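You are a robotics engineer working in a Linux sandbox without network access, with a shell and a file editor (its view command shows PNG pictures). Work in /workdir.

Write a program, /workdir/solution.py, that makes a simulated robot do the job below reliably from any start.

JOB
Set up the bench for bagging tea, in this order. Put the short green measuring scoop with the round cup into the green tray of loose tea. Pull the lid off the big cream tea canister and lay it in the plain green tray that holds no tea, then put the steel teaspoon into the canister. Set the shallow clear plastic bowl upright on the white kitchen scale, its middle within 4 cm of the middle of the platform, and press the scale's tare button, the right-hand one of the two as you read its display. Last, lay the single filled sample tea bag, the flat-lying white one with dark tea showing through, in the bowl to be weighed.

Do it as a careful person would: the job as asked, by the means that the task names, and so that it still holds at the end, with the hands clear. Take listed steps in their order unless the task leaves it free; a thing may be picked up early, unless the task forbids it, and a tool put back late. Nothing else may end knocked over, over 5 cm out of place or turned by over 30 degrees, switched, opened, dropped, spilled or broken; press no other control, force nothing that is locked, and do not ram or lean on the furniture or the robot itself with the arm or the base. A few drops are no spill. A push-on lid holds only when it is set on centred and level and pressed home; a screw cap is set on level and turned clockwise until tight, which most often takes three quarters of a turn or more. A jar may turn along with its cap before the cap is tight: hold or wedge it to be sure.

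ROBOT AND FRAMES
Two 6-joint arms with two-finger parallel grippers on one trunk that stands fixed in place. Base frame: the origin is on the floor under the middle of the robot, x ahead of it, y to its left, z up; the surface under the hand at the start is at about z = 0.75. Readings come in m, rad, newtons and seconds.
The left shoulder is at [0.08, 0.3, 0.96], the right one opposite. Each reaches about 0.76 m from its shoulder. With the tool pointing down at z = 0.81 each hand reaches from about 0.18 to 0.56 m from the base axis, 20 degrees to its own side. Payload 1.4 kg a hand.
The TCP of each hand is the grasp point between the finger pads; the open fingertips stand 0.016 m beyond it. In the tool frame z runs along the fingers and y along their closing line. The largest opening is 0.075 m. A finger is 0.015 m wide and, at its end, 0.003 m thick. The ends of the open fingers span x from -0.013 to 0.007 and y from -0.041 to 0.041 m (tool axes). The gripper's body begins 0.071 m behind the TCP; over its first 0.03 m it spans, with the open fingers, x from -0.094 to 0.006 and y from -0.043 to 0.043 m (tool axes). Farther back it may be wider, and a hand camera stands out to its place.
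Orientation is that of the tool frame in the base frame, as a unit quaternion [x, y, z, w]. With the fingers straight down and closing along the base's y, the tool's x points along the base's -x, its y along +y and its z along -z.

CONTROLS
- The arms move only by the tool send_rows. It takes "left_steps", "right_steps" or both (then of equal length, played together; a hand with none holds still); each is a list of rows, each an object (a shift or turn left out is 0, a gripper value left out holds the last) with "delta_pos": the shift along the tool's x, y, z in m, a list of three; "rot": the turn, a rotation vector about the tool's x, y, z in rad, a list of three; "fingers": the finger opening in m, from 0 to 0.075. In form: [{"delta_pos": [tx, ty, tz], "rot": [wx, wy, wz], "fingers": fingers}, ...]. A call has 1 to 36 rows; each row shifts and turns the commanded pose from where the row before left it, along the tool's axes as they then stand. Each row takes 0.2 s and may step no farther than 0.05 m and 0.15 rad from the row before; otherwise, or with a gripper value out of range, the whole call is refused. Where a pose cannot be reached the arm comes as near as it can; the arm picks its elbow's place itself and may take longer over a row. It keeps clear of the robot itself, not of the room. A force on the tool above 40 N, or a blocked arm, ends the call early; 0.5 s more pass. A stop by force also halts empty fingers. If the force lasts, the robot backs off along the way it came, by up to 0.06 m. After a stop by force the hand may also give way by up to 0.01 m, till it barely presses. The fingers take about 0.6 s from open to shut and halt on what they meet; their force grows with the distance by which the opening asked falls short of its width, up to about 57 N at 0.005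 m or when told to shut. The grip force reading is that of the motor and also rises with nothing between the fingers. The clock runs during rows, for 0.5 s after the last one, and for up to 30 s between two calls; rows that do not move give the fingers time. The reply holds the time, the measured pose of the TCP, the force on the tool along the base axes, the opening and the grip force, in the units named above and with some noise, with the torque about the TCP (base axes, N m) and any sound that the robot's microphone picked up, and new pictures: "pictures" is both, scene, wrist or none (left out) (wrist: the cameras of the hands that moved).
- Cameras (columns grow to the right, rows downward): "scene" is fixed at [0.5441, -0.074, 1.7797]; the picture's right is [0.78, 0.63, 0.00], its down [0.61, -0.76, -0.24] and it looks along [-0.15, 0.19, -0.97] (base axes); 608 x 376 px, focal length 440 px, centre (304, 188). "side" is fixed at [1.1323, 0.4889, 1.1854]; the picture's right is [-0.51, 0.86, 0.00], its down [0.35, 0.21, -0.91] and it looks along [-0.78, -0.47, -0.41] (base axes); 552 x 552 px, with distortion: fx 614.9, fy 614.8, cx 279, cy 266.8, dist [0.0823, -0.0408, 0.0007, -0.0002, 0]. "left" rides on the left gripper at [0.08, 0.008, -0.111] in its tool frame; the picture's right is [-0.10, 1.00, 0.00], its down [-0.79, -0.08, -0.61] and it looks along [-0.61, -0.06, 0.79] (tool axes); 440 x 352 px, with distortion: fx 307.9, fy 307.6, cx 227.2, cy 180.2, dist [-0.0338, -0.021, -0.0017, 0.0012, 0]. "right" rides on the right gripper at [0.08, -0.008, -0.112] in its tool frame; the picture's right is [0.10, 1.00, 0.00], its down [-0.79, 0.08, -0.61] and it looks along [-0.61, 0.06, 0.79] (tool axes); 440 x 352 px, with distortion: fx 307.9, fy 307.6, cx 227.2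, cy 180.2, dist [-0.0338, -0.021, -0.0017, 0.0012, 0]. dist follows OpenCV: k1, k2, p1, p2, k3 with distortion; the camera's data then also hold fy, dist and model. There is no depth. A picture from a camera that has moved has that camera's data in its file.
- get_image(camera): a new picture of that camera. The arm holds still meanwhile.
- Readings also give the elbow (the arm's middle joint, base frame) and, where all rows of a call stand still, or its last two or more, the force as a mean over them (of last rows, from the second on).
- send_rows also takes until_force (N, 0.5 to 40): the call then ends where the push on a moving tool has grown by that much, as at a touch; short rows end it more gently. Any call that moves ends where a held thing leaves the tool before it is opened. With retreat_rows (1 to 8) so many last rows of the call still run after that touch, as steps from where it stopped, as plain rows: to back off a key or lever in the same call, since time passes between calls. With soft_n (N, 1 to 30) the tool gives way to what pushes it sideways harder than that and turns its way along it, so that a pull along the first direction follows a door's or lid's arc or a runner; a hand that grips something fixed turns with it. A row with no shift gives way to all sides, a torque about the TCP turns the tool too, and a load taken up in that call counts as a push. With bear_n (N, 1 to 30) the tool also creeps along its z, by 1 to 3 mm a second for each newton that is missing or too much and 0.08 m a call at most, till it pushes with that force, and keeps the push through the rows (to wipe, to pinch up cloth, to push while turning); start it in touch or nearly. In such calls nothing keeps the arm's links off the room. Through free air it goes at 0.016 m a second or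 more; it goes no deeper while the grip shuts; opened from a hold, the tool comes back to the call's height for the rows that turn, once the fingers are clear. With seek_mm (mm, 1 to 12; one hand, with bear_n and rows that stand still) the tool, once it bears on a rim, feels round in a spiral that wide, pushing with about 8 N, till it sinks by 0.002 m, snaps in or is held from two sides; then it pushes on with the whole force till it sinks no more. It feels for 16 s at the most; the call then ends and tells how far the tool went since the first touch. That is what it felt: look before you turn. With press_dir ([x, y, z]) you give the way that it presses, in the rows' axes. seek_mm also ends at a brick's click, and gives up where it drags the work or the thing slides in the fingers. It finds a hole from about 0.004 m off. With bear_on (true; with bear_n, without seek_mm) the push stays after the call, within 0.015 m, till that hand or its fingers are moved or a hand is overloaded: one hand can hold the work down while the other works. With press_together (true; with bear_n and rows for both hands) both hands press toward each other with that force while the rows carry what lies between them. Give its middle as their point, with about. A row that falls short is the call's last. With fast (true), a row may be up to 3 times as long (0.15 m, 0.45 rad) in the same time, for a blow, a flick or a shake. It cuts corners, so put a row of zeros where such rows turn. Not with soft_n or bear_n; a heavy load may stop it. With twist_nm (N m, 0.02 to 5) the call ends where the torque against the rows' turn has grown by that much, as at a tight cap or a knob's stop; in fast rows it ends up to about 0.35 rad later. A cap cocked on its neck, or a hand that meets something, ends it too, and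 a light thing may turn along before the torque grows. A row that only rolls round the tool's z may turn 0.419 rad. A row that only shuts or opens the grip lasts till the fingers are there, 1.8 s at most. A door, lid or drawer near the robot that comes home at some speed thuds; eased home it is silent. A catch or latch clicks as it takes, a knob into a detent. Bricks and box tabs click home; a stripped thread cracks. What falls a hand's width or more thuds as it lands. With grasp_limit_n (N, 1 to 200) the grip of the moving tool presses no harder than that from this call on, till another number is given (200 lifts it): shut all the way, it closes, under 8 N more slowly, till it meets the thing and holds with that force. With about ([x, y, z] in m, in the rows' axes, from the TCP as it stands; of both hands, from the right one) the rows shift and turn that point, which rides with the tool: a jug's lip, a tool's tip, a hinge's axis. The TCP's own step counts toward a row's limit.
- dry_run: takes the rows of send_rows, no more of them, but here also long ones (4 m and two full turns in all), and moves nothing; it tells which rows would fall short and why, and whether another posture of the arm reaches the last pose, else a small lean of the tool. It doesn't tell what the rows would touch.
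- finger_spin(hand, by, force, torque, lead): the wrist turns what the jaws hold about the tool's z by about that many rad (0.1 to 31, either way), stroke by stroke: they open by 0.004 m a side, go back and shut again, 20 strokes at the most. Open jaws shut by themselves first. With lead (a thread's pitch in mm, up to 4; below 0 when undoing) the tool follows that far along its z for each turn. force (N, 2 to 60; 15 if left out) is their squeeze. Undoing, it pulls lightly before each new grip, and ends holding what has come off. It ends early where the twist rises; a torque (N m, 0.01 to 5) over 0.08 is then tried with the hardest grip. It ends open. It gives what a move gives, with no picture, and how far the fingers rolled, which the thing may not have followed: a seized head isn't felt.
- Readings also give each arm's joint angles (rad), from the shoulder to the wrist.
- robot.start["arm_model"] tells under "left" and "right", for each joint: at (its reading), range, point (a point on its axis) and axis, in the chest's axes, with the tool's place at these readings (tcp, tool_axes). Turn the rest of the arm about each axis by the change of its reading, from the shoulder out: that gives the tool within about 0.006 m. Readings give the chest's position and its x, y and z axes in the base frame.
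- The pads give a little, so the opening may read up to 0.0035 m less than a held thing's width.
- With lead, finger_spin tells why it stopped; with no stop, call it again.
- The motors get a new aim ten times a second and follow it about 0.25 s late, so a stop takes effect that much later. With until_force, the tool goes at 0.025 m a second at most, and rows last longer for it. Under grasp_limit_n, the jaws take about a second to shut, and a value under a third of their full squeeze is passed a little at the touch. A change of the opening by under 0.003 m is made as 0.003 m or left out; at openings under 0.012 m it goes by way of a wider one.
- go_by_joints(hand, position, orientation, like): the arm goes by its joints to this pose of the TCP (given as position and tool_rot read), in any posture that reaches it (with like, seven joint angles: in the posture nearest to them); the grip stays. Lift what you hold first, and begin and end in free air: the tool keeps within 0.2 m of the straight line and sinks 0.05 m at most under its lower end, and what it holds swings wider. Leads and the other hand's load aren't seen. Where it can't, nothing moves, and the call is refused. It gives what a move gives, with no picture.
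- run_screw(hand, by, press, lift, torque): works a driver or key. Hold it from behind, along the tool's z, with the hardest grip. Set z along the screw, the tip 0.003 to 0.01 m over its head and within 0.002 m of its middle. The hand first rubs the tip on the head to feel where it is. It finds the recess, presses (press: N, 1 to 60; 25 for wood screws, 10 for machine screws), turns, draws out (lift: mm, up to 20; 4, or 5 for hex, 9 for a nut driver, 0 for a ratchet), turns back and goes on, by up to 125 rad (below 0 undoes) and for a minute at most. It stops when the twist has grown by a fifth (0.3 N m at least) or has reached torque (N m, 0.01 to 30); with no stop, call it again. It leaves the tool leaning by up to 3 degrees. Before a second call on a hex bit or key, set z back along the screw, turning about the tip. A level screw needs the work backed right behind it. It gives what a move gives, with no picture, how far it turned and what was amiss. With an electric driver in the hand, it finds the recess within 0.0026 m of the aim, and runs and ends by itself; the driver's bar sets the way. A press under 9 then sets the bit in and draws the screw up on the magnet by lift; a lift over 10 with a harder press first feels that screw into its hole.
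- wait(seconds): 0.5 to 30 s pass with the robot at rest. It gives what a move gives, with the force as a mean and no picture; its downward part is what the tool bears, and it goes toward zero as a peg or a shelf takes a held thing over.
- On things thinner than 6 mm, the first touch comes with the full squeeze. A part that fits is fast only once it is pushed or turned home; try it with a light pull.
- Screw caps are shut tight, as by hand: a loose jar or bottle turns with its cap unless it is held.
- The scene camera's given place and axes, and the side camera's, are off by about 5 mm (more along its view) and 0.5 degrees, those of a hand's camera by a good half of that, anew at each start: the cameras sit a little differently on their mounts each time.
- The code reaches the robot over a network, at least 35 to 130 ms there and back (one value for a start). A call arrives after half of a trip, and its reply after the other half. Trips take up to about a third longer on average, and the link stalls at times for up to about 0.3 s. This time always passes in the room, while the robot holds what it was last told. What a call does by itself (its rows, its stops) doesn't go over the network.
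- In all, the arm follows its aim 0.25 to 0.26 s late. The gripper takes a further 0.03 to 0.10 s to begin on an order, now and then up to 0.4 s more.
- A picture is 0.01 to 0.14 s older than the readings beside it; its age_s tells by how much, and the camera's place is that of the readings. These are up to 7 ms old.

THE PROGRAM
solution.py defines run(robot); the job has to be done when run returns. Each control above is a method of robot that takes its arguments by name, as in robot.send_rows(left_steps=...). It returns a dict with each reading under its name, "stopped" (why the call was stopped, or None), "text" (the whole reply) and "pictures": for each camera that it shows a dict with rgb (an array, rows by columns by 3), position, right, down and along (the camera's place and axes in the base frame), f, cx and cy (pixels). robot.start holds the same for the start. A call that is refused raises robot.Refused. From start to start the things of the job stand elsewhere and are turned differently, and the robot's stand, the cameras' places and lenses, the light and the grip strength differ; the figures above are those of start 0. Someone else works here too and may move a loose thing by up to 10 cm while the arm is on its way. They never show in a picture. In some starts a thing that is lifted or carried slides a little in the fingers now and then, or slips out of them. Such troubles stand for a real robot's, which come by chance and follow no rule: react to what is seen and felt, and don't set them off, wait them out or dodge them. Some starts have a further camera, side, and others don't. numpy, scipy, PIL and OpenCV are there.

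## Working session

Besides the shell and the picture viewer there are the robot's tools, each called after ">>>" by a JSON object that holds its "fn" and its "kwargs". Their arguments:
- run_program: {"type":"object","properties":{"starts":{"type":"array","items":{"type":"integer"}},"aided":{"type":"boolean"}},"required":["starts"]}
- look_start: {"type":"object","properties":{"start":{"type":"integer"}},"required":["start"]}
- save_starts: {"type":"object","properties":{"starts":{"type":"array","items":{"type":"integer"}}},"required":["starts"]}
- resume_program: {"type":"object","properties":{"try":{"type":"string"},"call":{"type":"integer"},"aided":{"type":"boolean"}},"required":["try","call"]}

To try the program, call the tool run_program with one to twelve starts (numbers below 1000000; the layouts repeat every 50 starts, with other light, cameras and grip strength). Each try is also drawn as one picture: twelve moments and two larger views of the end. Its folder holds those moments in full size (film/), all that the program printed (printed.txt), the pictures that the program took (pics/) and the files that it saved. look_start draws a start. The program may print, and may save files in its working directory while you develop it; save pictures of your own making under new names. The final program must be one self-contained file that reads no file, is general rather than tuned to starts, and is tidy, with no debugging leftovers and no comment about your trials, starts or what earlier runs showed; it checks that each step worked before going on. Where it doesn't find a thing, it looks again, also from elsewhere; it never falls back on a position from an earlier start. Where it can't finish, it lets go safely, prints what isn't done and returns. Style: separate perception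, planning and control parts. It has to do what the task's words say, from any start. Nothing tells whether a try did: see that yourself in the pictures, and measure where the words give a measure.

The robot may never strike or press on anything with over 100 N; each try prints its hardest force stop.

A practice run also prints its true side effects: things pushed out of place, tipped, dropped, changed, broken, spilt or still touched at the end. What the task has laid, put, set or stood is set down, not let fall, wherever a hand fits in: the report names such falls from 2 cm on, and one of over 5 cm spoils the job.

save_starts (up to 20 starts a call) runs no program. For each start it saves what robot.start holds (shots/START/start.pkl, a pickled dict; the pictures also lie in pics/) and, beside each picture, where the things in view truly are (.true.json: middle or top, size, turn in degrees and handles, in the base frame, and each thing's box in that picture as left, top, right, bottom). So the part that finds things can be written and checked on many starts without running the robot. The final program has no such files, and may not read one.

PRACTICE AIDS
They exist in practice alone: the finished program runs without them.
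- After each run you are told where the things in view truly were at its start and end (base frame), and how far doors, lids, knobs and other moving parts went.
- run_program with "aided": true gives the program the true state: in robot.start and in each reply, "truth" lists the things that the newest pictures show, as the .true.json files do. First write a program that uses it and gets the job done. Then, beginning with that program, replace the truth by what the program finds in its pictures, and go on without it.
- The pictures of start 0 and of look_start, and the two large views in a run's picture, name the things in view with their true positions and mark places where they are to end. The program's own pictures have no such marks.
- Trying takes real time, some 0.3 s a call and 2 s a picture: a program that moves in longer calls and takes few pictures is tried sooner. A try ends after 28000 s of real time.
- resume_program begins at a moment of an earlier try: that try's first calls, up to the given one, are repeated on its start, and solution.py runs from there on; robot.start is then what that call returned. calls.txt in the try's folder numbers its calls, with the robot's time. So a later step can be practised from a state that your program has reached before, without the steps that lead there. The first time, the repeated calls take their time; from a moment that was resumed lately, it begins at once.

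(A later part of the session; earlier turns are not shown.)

>>> {"fn": "run_program", "kwargs": {"starts": [116,121,125,126,130]}}

```text
start 116: the program ran to its end; ended at 412 s after 347 calls; force stops 0; side effects: none; picture: runs/040_start116/film.png
truly, at the start (base frame, m): measuring scoop middle [0.585, 0.228, 0.767], turned -123.0 degrees; tea tray middle [0.602, 0.07, 0.78], turned -88.0 degrees; stock canister middle [0.37, 0.22, 0.8], turned -90.0 degrees; spare tray top [0.591, 0.236, 0.754], turned -87.0 degrees; teaspoon middle [0.326, -0.129, 0.757], turned 82.0 degrees; weighing bowl middle [0.37, 0.05, 0.769], turned -90.0 degrees; scale platform top [0.529, -0.114, 0.782], turned -90.0 degrees; tare button middle [0.439, -0.101, 0.772], slid to -0.0 (shut 0.0, open 0.002); sample tea bag middle [0.34, -0.25, 0.757], turned -90.0 degrees; lid middle [0.37, 0.22, 0.858], turned -90.0 degrees; empty tea bag middle [0.467, -0.258, 0.754]; filled tea bag middle [0.503, 0.373, 0.825], turned -89.0 degrees; empty tea bag middle [0.477, -0.256, 0.758]; empty tea bag middle [0.476, -0.263, 0.755]; empty tea bag middle [0.476, -0.252, 0.756]; empty tea bag middle [0.487, -0.266, 0.757]
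truly, at the end (base frame, m): measuring scoop middle [0.539, 0.063, 0.783], turned -138.0 degrees; tea tray middle [0.602, 0.07, 0.78], turned -89.0 degrees; stock canister middle [0.37, 0.22, 0.8], turned -90.0 degrees; spare tray top [0.591, 0.236, 0.754], turned -87.0 degrees; teaspoon middle [0.382, 0.204, 0.811], turned 113.0 degrees; weighing bowl middle [0.546, -0.11, 0.801], turned 178.0 degrees; scale platform top [0.529, -0.114, 0.782], turned -90.0 degrees; tare button middle [0.439, -0.101, 0.772], slid to -0.0 (shut 0.0, open 0.002); sample tea bag middle [0.549, -0.112, 0.794]; empty tea bag middle [0.472, -0.269, 0.754]; empty tea bag middle [0.481, -0.267, 0.758]; empty tea bag middle [0.48, -0.273, 0.755]; empty tea bag middle [0.48, -0.263, 0.756]; empty tea bag middle [0.488, -0.272, 0.756]; empty tea bag middle [0.492, -0.276, 0.757]; filled tea bag middle [0.51, 0.45, 0.825], turned -89.0 degrees
truly, parts that move: tare button slides from 0 (shut) to 2 (open) mm: -0 at the start, -0 to 1.5 on the way, -0 at the end; power button slides from 0 (shut) to 2 (open) mm: -0 at the start, -0 to -0 on the way, -0 at the end
Trouble: the left arm was stopped: stopped in row 4 (left hand): the held thing left the tool; the commanded pose is now the measured one.
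Trouble: the right arm was stopped: stopped in row 1 (right hand): the held thing left the tool; the commanded pose is now the measured one.
The bench is set up.

start 121: the program ran to its end; ended at 329 s after 270 calls; force stops 0; side effects: none; picture: runs/040_start121/film.png
truly, at the start (base frame, m): measuring scoop middle [0.685, 0.278, 0.767], turned -123.0 degrees; tea tray middle [0.702, 0.12, 0.78], turned -88.0 degrees; stock canister middle [0.451, 0.268, 0.8], turned 22.0 degrees; spare tray top [0.691, 0.286, 0.754], turned -87.0 degrees; teaspoon middle [0.45, -0.05, 0.757], turned 0.0 degrees; weighing bowl middle [0.47, 0.1, 0.769], turned -90.0 degrees; scale platform top [0.629, -0.064, 0.782], turned -90.0 degrees; tare button middle [0.539, -0.051, 0.772], slid to -0.0 (shut 0.0, open 0.002); sample tea bag middle [0.44, -0.2, 0.757], turned -90.0 degrees; lid middle [0.451, 0.268, 0.858], turned 22.0 degrees; empty tea bag middle [0.567, -0.208, 0.754]; empty tea bag middle [0.577, -0.206, 0.758]; empty tea bag middle [0.576, -0.202, 0.756]; empty tea bag middle [0.587, -0.216, 0.757]; filled tea bag middle [0.603, 0.423, 0.825], turned -89.0 degrees; filled tea bag middle [0.623, 0.424, 0.825], turned -90.0 degrees
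truly, at the end (base frame, m): measuring scoop middle [0.63, 0.116, 0.785], turned -153.0 degrees; tea tray middle [0.702, 0.12, 0.78], turned -88.0 degrees; stock canister middle [0.451, 0.268, 0.8], turned 22.0 degrees; spare tray top [0.691, 0.286, 0.754], turned -87.0 degrees; teaspoon middle [0.458, 0.29, 0.813], turned -102.0 degrees; weighing bowl middle [0.638, -0.049, 0.801], turned -105.0 degrees; scale platform top [0.629, -0.064, 0.782], turned -90.0 degrees; tare button middle [0.539, -0.051, 0.772], slid to -0.0 (shut 0.0, open 0.002); sample tea bag middle [0.64, -0.049, 0.794]; empty tea bag middle [0.567, -0.208, 0.754]; empty tea bag middle [0.577, -0.206, 0.758]; empty tea bag middle [0.576, -0.202, 0.756]; empty tea bag middle [0.587, -0.216, 0.757]; filled tea bag middle [0.61, 0.5, 0.825], turned -89.0 degrees; filled tea bag middle [0.603, 0.423, 0.825], turned -89.0 degrees
truly, parts that move: tare button slides from 0 (shut) to 2 (open) mm: -0 at the start, -0 to 1.5 on the way, -0 at the end; power button slides from 0 (shut) to 2 (open) mm: -0 at the start, -0 to -0 on the way, -0 at the end
The bench is set up.

start 125: the program ran to its end; ended at 333 s after 282 calls; force stops 0; side effects: none; picture: runs/040_start125/film.png
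truly, at the start (base frame, m): measuring scoop middle [0.635, 0.278, 0.767], turned -123.0 degrees; tea tray middle [0.652, 0.12, 0.78], turned -88.0 degrees; stock canister middle [0.42, 0.27, 0.8], turned -90.0 degrees; spare tray top [0.641, 0.286, 0.754], turned -87.0 degrees; teaspoon middle [0.405, -0.071, 0.757], turned 85.0 degrees; weighing bowl middle [0.42, 0.1, 0.769], turned -90.0 degrees; scale platform top [0.579, -0.064, 0.782], turned -90.0 degrees; tare button middle [0.489, -0.051, 0.772], slid to -0.0 (shut 0.0, open 0.002); sample tea bag middle [0.39, -0.2, 0.757], turned -90.0 degrees; lid middle [0.42, 0.27, 0.858], turned -90.0 degrees; empty tea bag middle [0.517, -0.208, 0.754]; empty tea bag middle [0.527, -0.206, 0.758]; empty tea bag middle [0.526, -0.202, 0.756]; empty tea bag middle [0.537, -0.216, 0.757]; filled tea bag middle [0.553, 0.423, 0.825], turned -89.0 degrees; filled tea bag middle [0.573, 0.424, 0.825], turned -90.0 degrees
truly, at the end (base frame, m): measuring scoop middle [0.591, 0.112, 0.781], turned -146.0 degrees; tea tray middle [0.652, 0.12, 0.78], turned -89.0 degrees; stock canister middle [0.419, 0.27, 0.8], turned -90.0 degrees; spare tray top [0.641, 0.286, 0.754], turned -87.0 degrees; teaspoon middle [0.431, 0.278, 0.809], turned -146.0 degrees; weighing bowl middle [0.588, -0.047, 0.801], turned -100.0 degrees; scale platform top [0.579, -0.064, 0.782], turned -90.0 degrees; tare button middle [0.489, -0.051, 0.772], slid to -0.0 (shut 0.0, open 0.002); sample tea bag middle [0.592, -0.05, 0.794]; empty tea bag middle [0.517, -0.208, 0.754]; empty tea bag middle [0.527, -0.206, 0.758]; empty tea bag middle [0.526, -0.202, 0.756]; empty tea bag middle [0.537, -0.216, 0.757]; filled tea bag middle [0.56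, 0.5, 0.825], turned -89.0 degrees; filled tea bag middle [0.553, 0.423, 0.825], turned -89.0 degrees; filled tea bag middle [0.567, 0.574, 0.826], turned -89.0 degrees
truly, parts that move: tare button slides from 0 (shut) to 2 (open) mm: -0 at the start, -0 to 1.5 on the way, -0 at the end; power button slides from 0 (shut) to 2 (open) mm: -0 at the start, -0 to -0 on the way, -0 at the end
The bench is set up.

start 126: the program ran to its end; ended at 294 s after 253 calls; force stops 0; side effects: none; picture: runs/040_start126/film.png
truly, at the start (base frame, m): measuring scoop middle [0.635, 0.178, 0.767], turned -123.0 degrees; tea tray middle [0.652, 0.02, 0.78], turned -88.0 degrees; stock canister middle [0.392, 0.168, 0.8], turned 95.0 degrees; spare tray top [0.641, 0.186, 0.754], turned -87.0 degrees; teaspoon middle [0.396, -0.171, 0.757], turned -97.0 degrees; weighing bowl middle [0.42, 0.0, 0.769], turned -90.0 degrees; scale platform top [0.579, -0.164, 0.782], turned -90.0 degrees; tare button middle [0.489, -0.151, 0.772], slid to -0.0 (shut 0.0, open 0.002); sample tea bag middle [0.39, -0.3, 0.757], turned -90.0 degrees; lid middle [0.392, 0.168, 0.858], turned 95.0 degrees; empty tea bag middle [0.517, -0.308, 0.754]; filled tea bag middle [0.553, 0.323, 0.825], turned -89.0 degrees; empty tea bag middle [0.527, -0.306, 0.758]; empty tea bag middle [0.526, -0.302, 0.756]; empty tea bag middle [0.526, -0.313, 0.755]; empty tea bag middle [0.534, -0.312, 0.756]
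truly, at the end (base frame, m): measuring scoop middle [0.583, 0.026, 0.785], turned -168.0 degrees; tea tray middle [0.652, 0.02, 0.78], turned -89.0 degrees; stock canister middle [0.391, 0.168, 0.8], turned 96.0 degrees; spare tray top [0.641, 0.186, 0.754], turned -87.0 degrees; teaspoon middle [0.42, 0.168, 0.815], turned -172.0 degrees; weighing bowl middle [0.597, -0.149, 0.801], turned -168.0 degrees; scale platform top [0.579, -0.164, 0.782], turned -90.0 degrees; tare button middle [0.489, -0.151, 0.772], slid to -0.0 (shut 0.0, open 0.002); sample tea bag middle [0.597, -0.151, 0.794]; empty tea bag middle [0.517, -0.309, 0.75]; empty tea bag middle [0.527, -0.306, 0.758]; empty tea bag middle [0.526, -0.302, 0.756]; empty tea bag middle [0.526, -0.313, 0.755]; empty tea bag middle [0.534, -0.312, 0.756]; empty tea bag middle [0.537, -0.316, 0.757]; power button middle [0.495, -0.131, 0.772], slid to -0.0 (shut 0.0, open 0.002)
truly, parts that move: tare button slides from 0 (shut) to 2 (open) mm: -0 at the start, -0 to 1.5 on the way, -0 at the end; power button slides from 0 (shut) to 2 (open) mm: -0 at the start, -0 to -0 on the way, -0 at the end
The bench is set up.

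start 130: the program ran to its end; ended at 321 s after 258 calls; force stops 0; side effects: none; picture: runs/040_start130/film.png
truly, at the start (base frame, m): measuring scoop middle [0.585, 0.278, 0.767], turned -123.0 degrees; tea tray middle [0.602, 0.12, 0.78], turned -88.0 degrees; stock canister middle [0.355, 0.259, 0.8], turned 3.0 degrees; spare tray top [0.591, 0.286, 0.754], turned -87.0 degrees; teaspoon middle [0.35, -0.05, 0.757], turned 0.0 degrees; weighing bowl middle [0.37, 0.1, 0.769], turned -90.0 degrees; scale platform top [0.529, -0.064, 0.782], turned -90.0 degrees; tare button middle [0.439, -0.051, 0.772], slid to -0.0 (shut 0.0, open 0.002); sample tea bag middle [0.34, -0.2, 0.757], turned -90.0 degrees; lid middle [0.355, 0.259, 0.858], turned 3.0 degrees; empty tea bag middle [0.467, -0.208, 0.754]; empty tea bag middle [0.477, -0.206, 0.758]; empty tea bag middle [0.487, -0.216, 0.757]; empty tea bag middle [0.484, -0.212, 0.756]; empty tea bag middle [0.476, -0.202, 0.756]; filled tea bag middle [0.503, 0.423, 0.825], turned -89.0 degrees
truly, at the end (base frame, m): measuring scoop middle [0.534, 0.114, 0.78], turned -146.0 degrees; tea tray middle [0.601, 0.12, 0.78], turned -88.0 degrees; stock canister middle [0.355, 0.259, 0.8], turned 3.0 degrees; spare tray top [0.591, 0.286, 0.754], turned -87.0 degrees; teaspoon middle [0.359, 0.242, 0.816], turned 96.0 degrees; weighing bowl middle [0.54, -0.053, 0.801], turned -172.0 degrees; scale platform top [0.529, -0.064, 0.782], turned -90.0 degrees; tare button middle [0.439, -0.051, 0.772], slid to -0.0 (shut 0.0, open 0.002); sample tea bag middle [0.545, -0.054, 0.794]; filled tea bag middle [0.51, 0.5, 0.825], turned -89.0 degrees; filled tea bag middle [0.503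, 0.423, 0.825], turned -89.0 degrees; empty tea bag middle [0.477, -0.206, 0.758]; empty tea bag middle [0.476, -0.202, 0.756]; empty tea bag middle [0.487, -0.216, 0.757]; filled tea bag middle [0.523, 0.424, 0.825], turned -90.0 degrees; filled tea bag middle [0.527, 0.499, 0.826], turned -91.0 degrees
truly, parts that move: tare button slides from 0 (shut) to 2 (open) mm: -0 at the start, -0 to 1.5 on the way, -0 at the end; power button slides from 0 (shut) to 2 (open) mm: -0 at the start, -0 to -0 on the way, -0 at the end
The bench is set up.
```

```bash
cd /workdir && grep -nE "spoon|Trouble|STOPPED|bag" runs/040_start116/out.txt | grep -v "like#\| S " | cut -c1-200; echo; for f in runs/03[679]*/out.txt runs/040*/out.txt; do echo "$(basename $(dirname $f)) $(grep -E 'hold spoon' $f | head -1 | cut -d']' -f2-3 | cut -c1-70) | $(grep -E 'shut spoon' $f | head -1 | sed 's/.*shut spoon//' | cut -c1-20) $(grep -E 'shut spoon' $f | head -1 | grep -oE 'open.{10}') -> $(grep -E 'lifted spoon' $f | head -1 | grep -oE 'open.{10}')  $(grep -E 'down spoon' $f | head -1 | grep -oE 'open.{10}')"; done
```

```text
45:[95|114s]    see#18 l spoon q1.01 [ 323 -136  752] yaw83 tw [ 0.3  0.1 -0.1]
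46:[95|114s] hold spoon left [ 321 -157  767] pit16 lat-12 roll-36 rm0.48
47:[100|120s]    conf#19 l spoon q0.98 [ 320 -144  752] yaw83 tw [ 0.1 -0.   0.1]
49:[112|130s]   at spoon err [0 1 7] deg [-0.2  0.1 -0. ] lead [ -2   1 -12] f [-3.3  4.5  4.1] open 26.3 0.0 
50:[113|131s]   shut spoon err [ 1 -2  7] deg [-0.8 -0.1  0. ] lead [ -2   4 -13] f [-1.7  2.4  2.6] open 7.0 37.7 
51:[116|134s]   lifted spoon err [0 0 0] deg [0. 0. 0.] lead [ 1 -3 11] f [-0.1  0.8 -2.5] open 7.0 37.4 
52:[116|134s] release spoon left [390 231 846] pit56 lat61 roll31 rm0.30
53:[118|137s] STOPPED stopped in row 4 (left hand): the held thing left the tool; the commanded pose is now the measured one
54:[119|138s] PRINT Trouble: the left arm was stopped: stopped in row 4 (left hand): the held thing left the tool; the commanded pose is now the measured one.
56:[128|151s]    JUDGE spoon 0.000 1.0238127
58:[132|158s]    JUDGE spoon 0.000 0.990817
61:[139|174s]    see#25 r spoon q1.04 [ 354 -145  751] yaw105 tw [ 0. -0. -0.]
62:[139|174s] hold spoon right [ 359 -165  766] pit-7 lat24 roll106 rm0.27
63:[143|182s]    conf#26 r spoon q0.66 [ 365 -152  753] yaw105 tw [-0.   0.3  0.3]
65:[155|191s]   at spoon err [ 1 -1  0] deg [-0.1 -0.8 -0.2] lead [-2 -2 -7] f [0.7 1.  5. ] open 26.3 0.1 
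66:[156|193s]   shut spoon err [2 1 1] deg [ 0.1 -1.3 -0.2] lead [-4 -3 -7] f [-0.1  0.1  5. ] open 7.4 37.7 
67:[159|196s] STOPPED stopped in row 1 (right hand): the held thing left the tool; the commanded pose is now the measured one
68:[160|196s] PRINT Trouble: the right arm was stopped: stopped in row 1 (right hand): the held thing left the tool; the commanded pose is now the measured one.
72:[168|207s]    JUDGE spoon 0.000 1.0747902
74:[171|213s]    JUDGE spoon 0.000 0.99799365
77:[178|228s]    see#32 l spoon q1.05 [ 352 -152  751] yaw111 tw [0.1 0.  0.1]
78:[178|228s] hold spoon left [ 359 -171  766] pit24 lat-5 roll-11 rm0.42
79:[182|233s]    conf#33 l spoon q0.93 [ 353 -160  753] yaw110 tw [ 0.1 -0.  -0. ]
81:[192|241s]   at spoon err [ 0 -1  7] deg [-0.3 -0.1 -0.3] lead [ -7   1 -10] f [ 3.3 -3.1  3.6] open 25.5 0.1 
82:[193|242s]   shut spoon err [-2 -2  7] deg [-0.6  0.3 -0.4] lead [ -4   2 -10] f [ 0.8 -0.8  3.5] open 7.0 40.6 
83:[196|245s]   lifted spoon err [0 0 0] deg [0. 0. 0.] lead [-1 -4 15] f [-1.7  0.6 -2.5] open 7.0 40.6 
84:[196|245s] release spoon left [385 192 855] pit64 lat-64 roll-23 rm0.31
85:[199|250s]   over spoon err [  3   1 108] deg [0.3 0.6 0.5] lead [-3 -1  2] f [3.6 0.9 0.5] open 6.7 40.4 
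87:[213|261s]   down spoon err [ 1 -1 -4] deg [ 0.1 -1.9 -0.2] lead [-5 -2 -3] f [ 1.  -0.1 -2.7] open 6.7 40.6 
88:[216|265s]   left spoon err [-1  0 53] deg [ 0.  -1.5 -0.1] lead [ 1 -1  4] f [ 0.5 -1.3 -4.7] open 25.9 0.1 
90:[219|270s]    JUDGE spoon 1.000 3.8135395
122:[298|359s]    see#53 r bag q1.20 [ 337 -251  751] yaw-1 tw [0.2 0.2 0.5]
123:[298|359s] hold bag right [ 317 -250  767] pit10 lat2 roll11 rm0.60
124:[302|363s]    conf#54 r bag q0.98 [ 339 -249  752] yaw-2 tw [ 0. -0.  0.]
126:[312|371s]   at bag err [ 0 -1  0] deg [-0.5 -0.5  0.2] lead [-2  0 -6] f [-0.4 -0.5  7.1] open 74.7 0.0 
127:[313|372s]   shut bag err [1 0 0] deg [-0.5 -0.6 -0.4] lead [-2  0 -6] f [-2.1 -0.7  6.4] open 38.5 2.4 
128:[315|374s] STOPPED stopped in row 3 (right hand): the held thing left the tool; the commanded pose is now the measured one
129:[318|377s]   lifted bag err [0 0 0] deg [0. 0. 0.] lead [4 0 4] f [-0.8 -0.1 -2.7] open 37.7 0.4 
130:[318|377s] release bag right [ 524 -108  808] pit15 lat6 roll22 rm0.65
131:[322|382s]   over bag err [ 2  0 58] deg [ 0.6 -0.9  0.3] lead [-2  0 -8] f [4.6 0.3 1.7] open 37.7 0.5 
133:[329|387s]   down bag err [0 0 3] deg [-0.4  0.  -0.2] lead [-2  0 -7] f [0.7 0.5 1.9] open 37.7 0.2 
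134:[336|399s]   left bag err [ 0  1 62] deg [-0.4  0.  -0.3] lead [3 2 9] f [ 2.2 -0.4 -2.6] open 75.1 0.1 
136:[340|403s]    JUDGE bag 0.689 413

036_start103  hold spoon left [ 315 -123  768] pit5 lat8 roll57 rm0.59 |  err [ 2 -2  6] deg  open 6.4 44.2  -> open 6.4 44.0   open 6.4 43.6 
036_start122  hold spoon left [ 306 -164  767] pit4 lat9 roll-111 rm0.09 |  err [ 1  0 10] deg  open 7.0 40.2  -> open 7.0 40.6   open 7.0 40.8 
036_start130  hold spoon left [314 -69 769] pit6 lat8 roll54 rm0.95 |  err [ 0 -1  3] deg  open 6.6 47.9  -> open 6.6 48.2   open 6.6 47.9 
036_start153  hold spoon left [ 313 -122  768] pit5 lat8 roll57 rm0.65 |  err [ 2 -1  6] deg  open 6.4 41.1  -> open 6.4 41.8   open 6.4 41.2 
036_start172  hold spoon left [ 306 -163  766] pit3 lat9 roll-110 rm0.10 |  err [ 1  1 10] deg  open 7.2 39.7  -> open 7.2 39.4   open 7.2 39.9 
036_start180  hold spoon left [313 -69 767] pit6 lat8 roll55 rm0.96 |  err [ 2 -2  4] deg  open 6.6 43.8  -> open 6.6 43.2   open 6.6 43.1 
037_start104  hold spoon left [ 367 -167  766] pit16 lat26 roll57 rm0.43 |  err [ 1 -1  9] deg  open 6.3 43.5  -> open 6.3 43.8   open 6.3 44.5 
037_start106  hold spoon right [ 362 -150  766] pit5 lat-14 roll109 rm0.17 |  err [0 1 0] deg [ 1 open 7.2 41.1  -> open 7.2 41.1   open 7.2 40.8 
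037_start107  hold spoon left [ 360 -117  766] pit17 lat25 roll55 rm0.81 |  err [ 1 -1  4] deg  open 6.6 48.9  -> open 6.6 49.1   open 6.6 49.4 
037_start108  hold spoon right [390 -99 764] pit3 lat-4 roll-50 rm0.94 |  err [-2 -1  2] deg  open 6.8 45.1  -> open 6.6 45.6   open 6.6 44.9 
037_start109  hold spoon right [ 395 -101  766] pit4 lat-3 roll-44 rm0.91 |  err [-2  0  0] deg  open 7.4 40.0  -> open 7.3 40.1   open 7.3 40.2 
037_start110  hold spoon left [ 361 -107  765] pit17 lat25 roll55 rm0.84 |  err [1 2 4] deg [-0 open 6.6 44.3  -> open 6.6 44.0   open 6.6 43.4 
037_start114  hold spoon right [ 360 -179  765] pit15 lat-32 roll-64 rm0.71 |  err [-2  0  4] deg  open 8.2 38.1  -> open 8.2 37.9   open 8.2 38.5 
037_start115  hold spoon right [ 383 -135  765] pit4 lat-3 roll-39 rm1.01 |  err [-3  1  2] deg  open 6.7 40.7  -> open 6.7 40.9   open 6.7 40.6 
039_start116  hold spoon left [ 321 -156  768] pit16 lat-12 roll-36 rm0.48 |  err [-3  0  7] deg  open 7.0 37.0  -> open 7.0 36.4   open 7.0 37.2 
039_start121  hold spoon left [416 -47 766] pit21 lat22 roll45 rm0.80 |  err [ 3 -4 -1] deg  open 6.7 41.0  -> open 6.7 40.2   open 6.7 41.0 
039_start126  hold spoon right [ 401 -142  766] pit3 lat-4 roll-53 rm1.05 |  err [0 0 3] deg [ 0 open 6.7 43.6  -> open 6.7 42.8   open 6.7 42.8 
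040_start116  hold spoon left [ 321 -157  767] pit16 lat-12 roll-36 rm0.48 |  err [ 1 -2  7] deg  open 7.0 37.7  -> open 7.0 37.4   open 6.7 40.6 
040_start121  hold spoon left [417 -46 766] pit21 lat22 roll45 rm0.81 |  err [ 2 -3  0] deg  open 6.7 44.7  -> open 6.7 44.1   open 6.7 44.4 
040_start125  hold spoon left [404 -92 765] pit17 lat-18 roll-45 rm0.46 |  err [-2  0  5] deg  open 7.0 45.2  -> open 7.0 45.0   open 7.0 44.6 
040_start126  hold spoon right [ 401 -142  766] pit3 lat-4 roll-53 rm1.05 |  err [-1 -1  2] deg  open 6.7 44.2  -> open 6.7 44.2   open 6.7 44.5 
040_start130  hold spoon left [314 -68 767] pit6 lat8 roll55 rm0.96 |  err [ 1 -1  3] deg  open 6.4 43.3  -> open 6.4 43.5   open 6.4 43.5 
```

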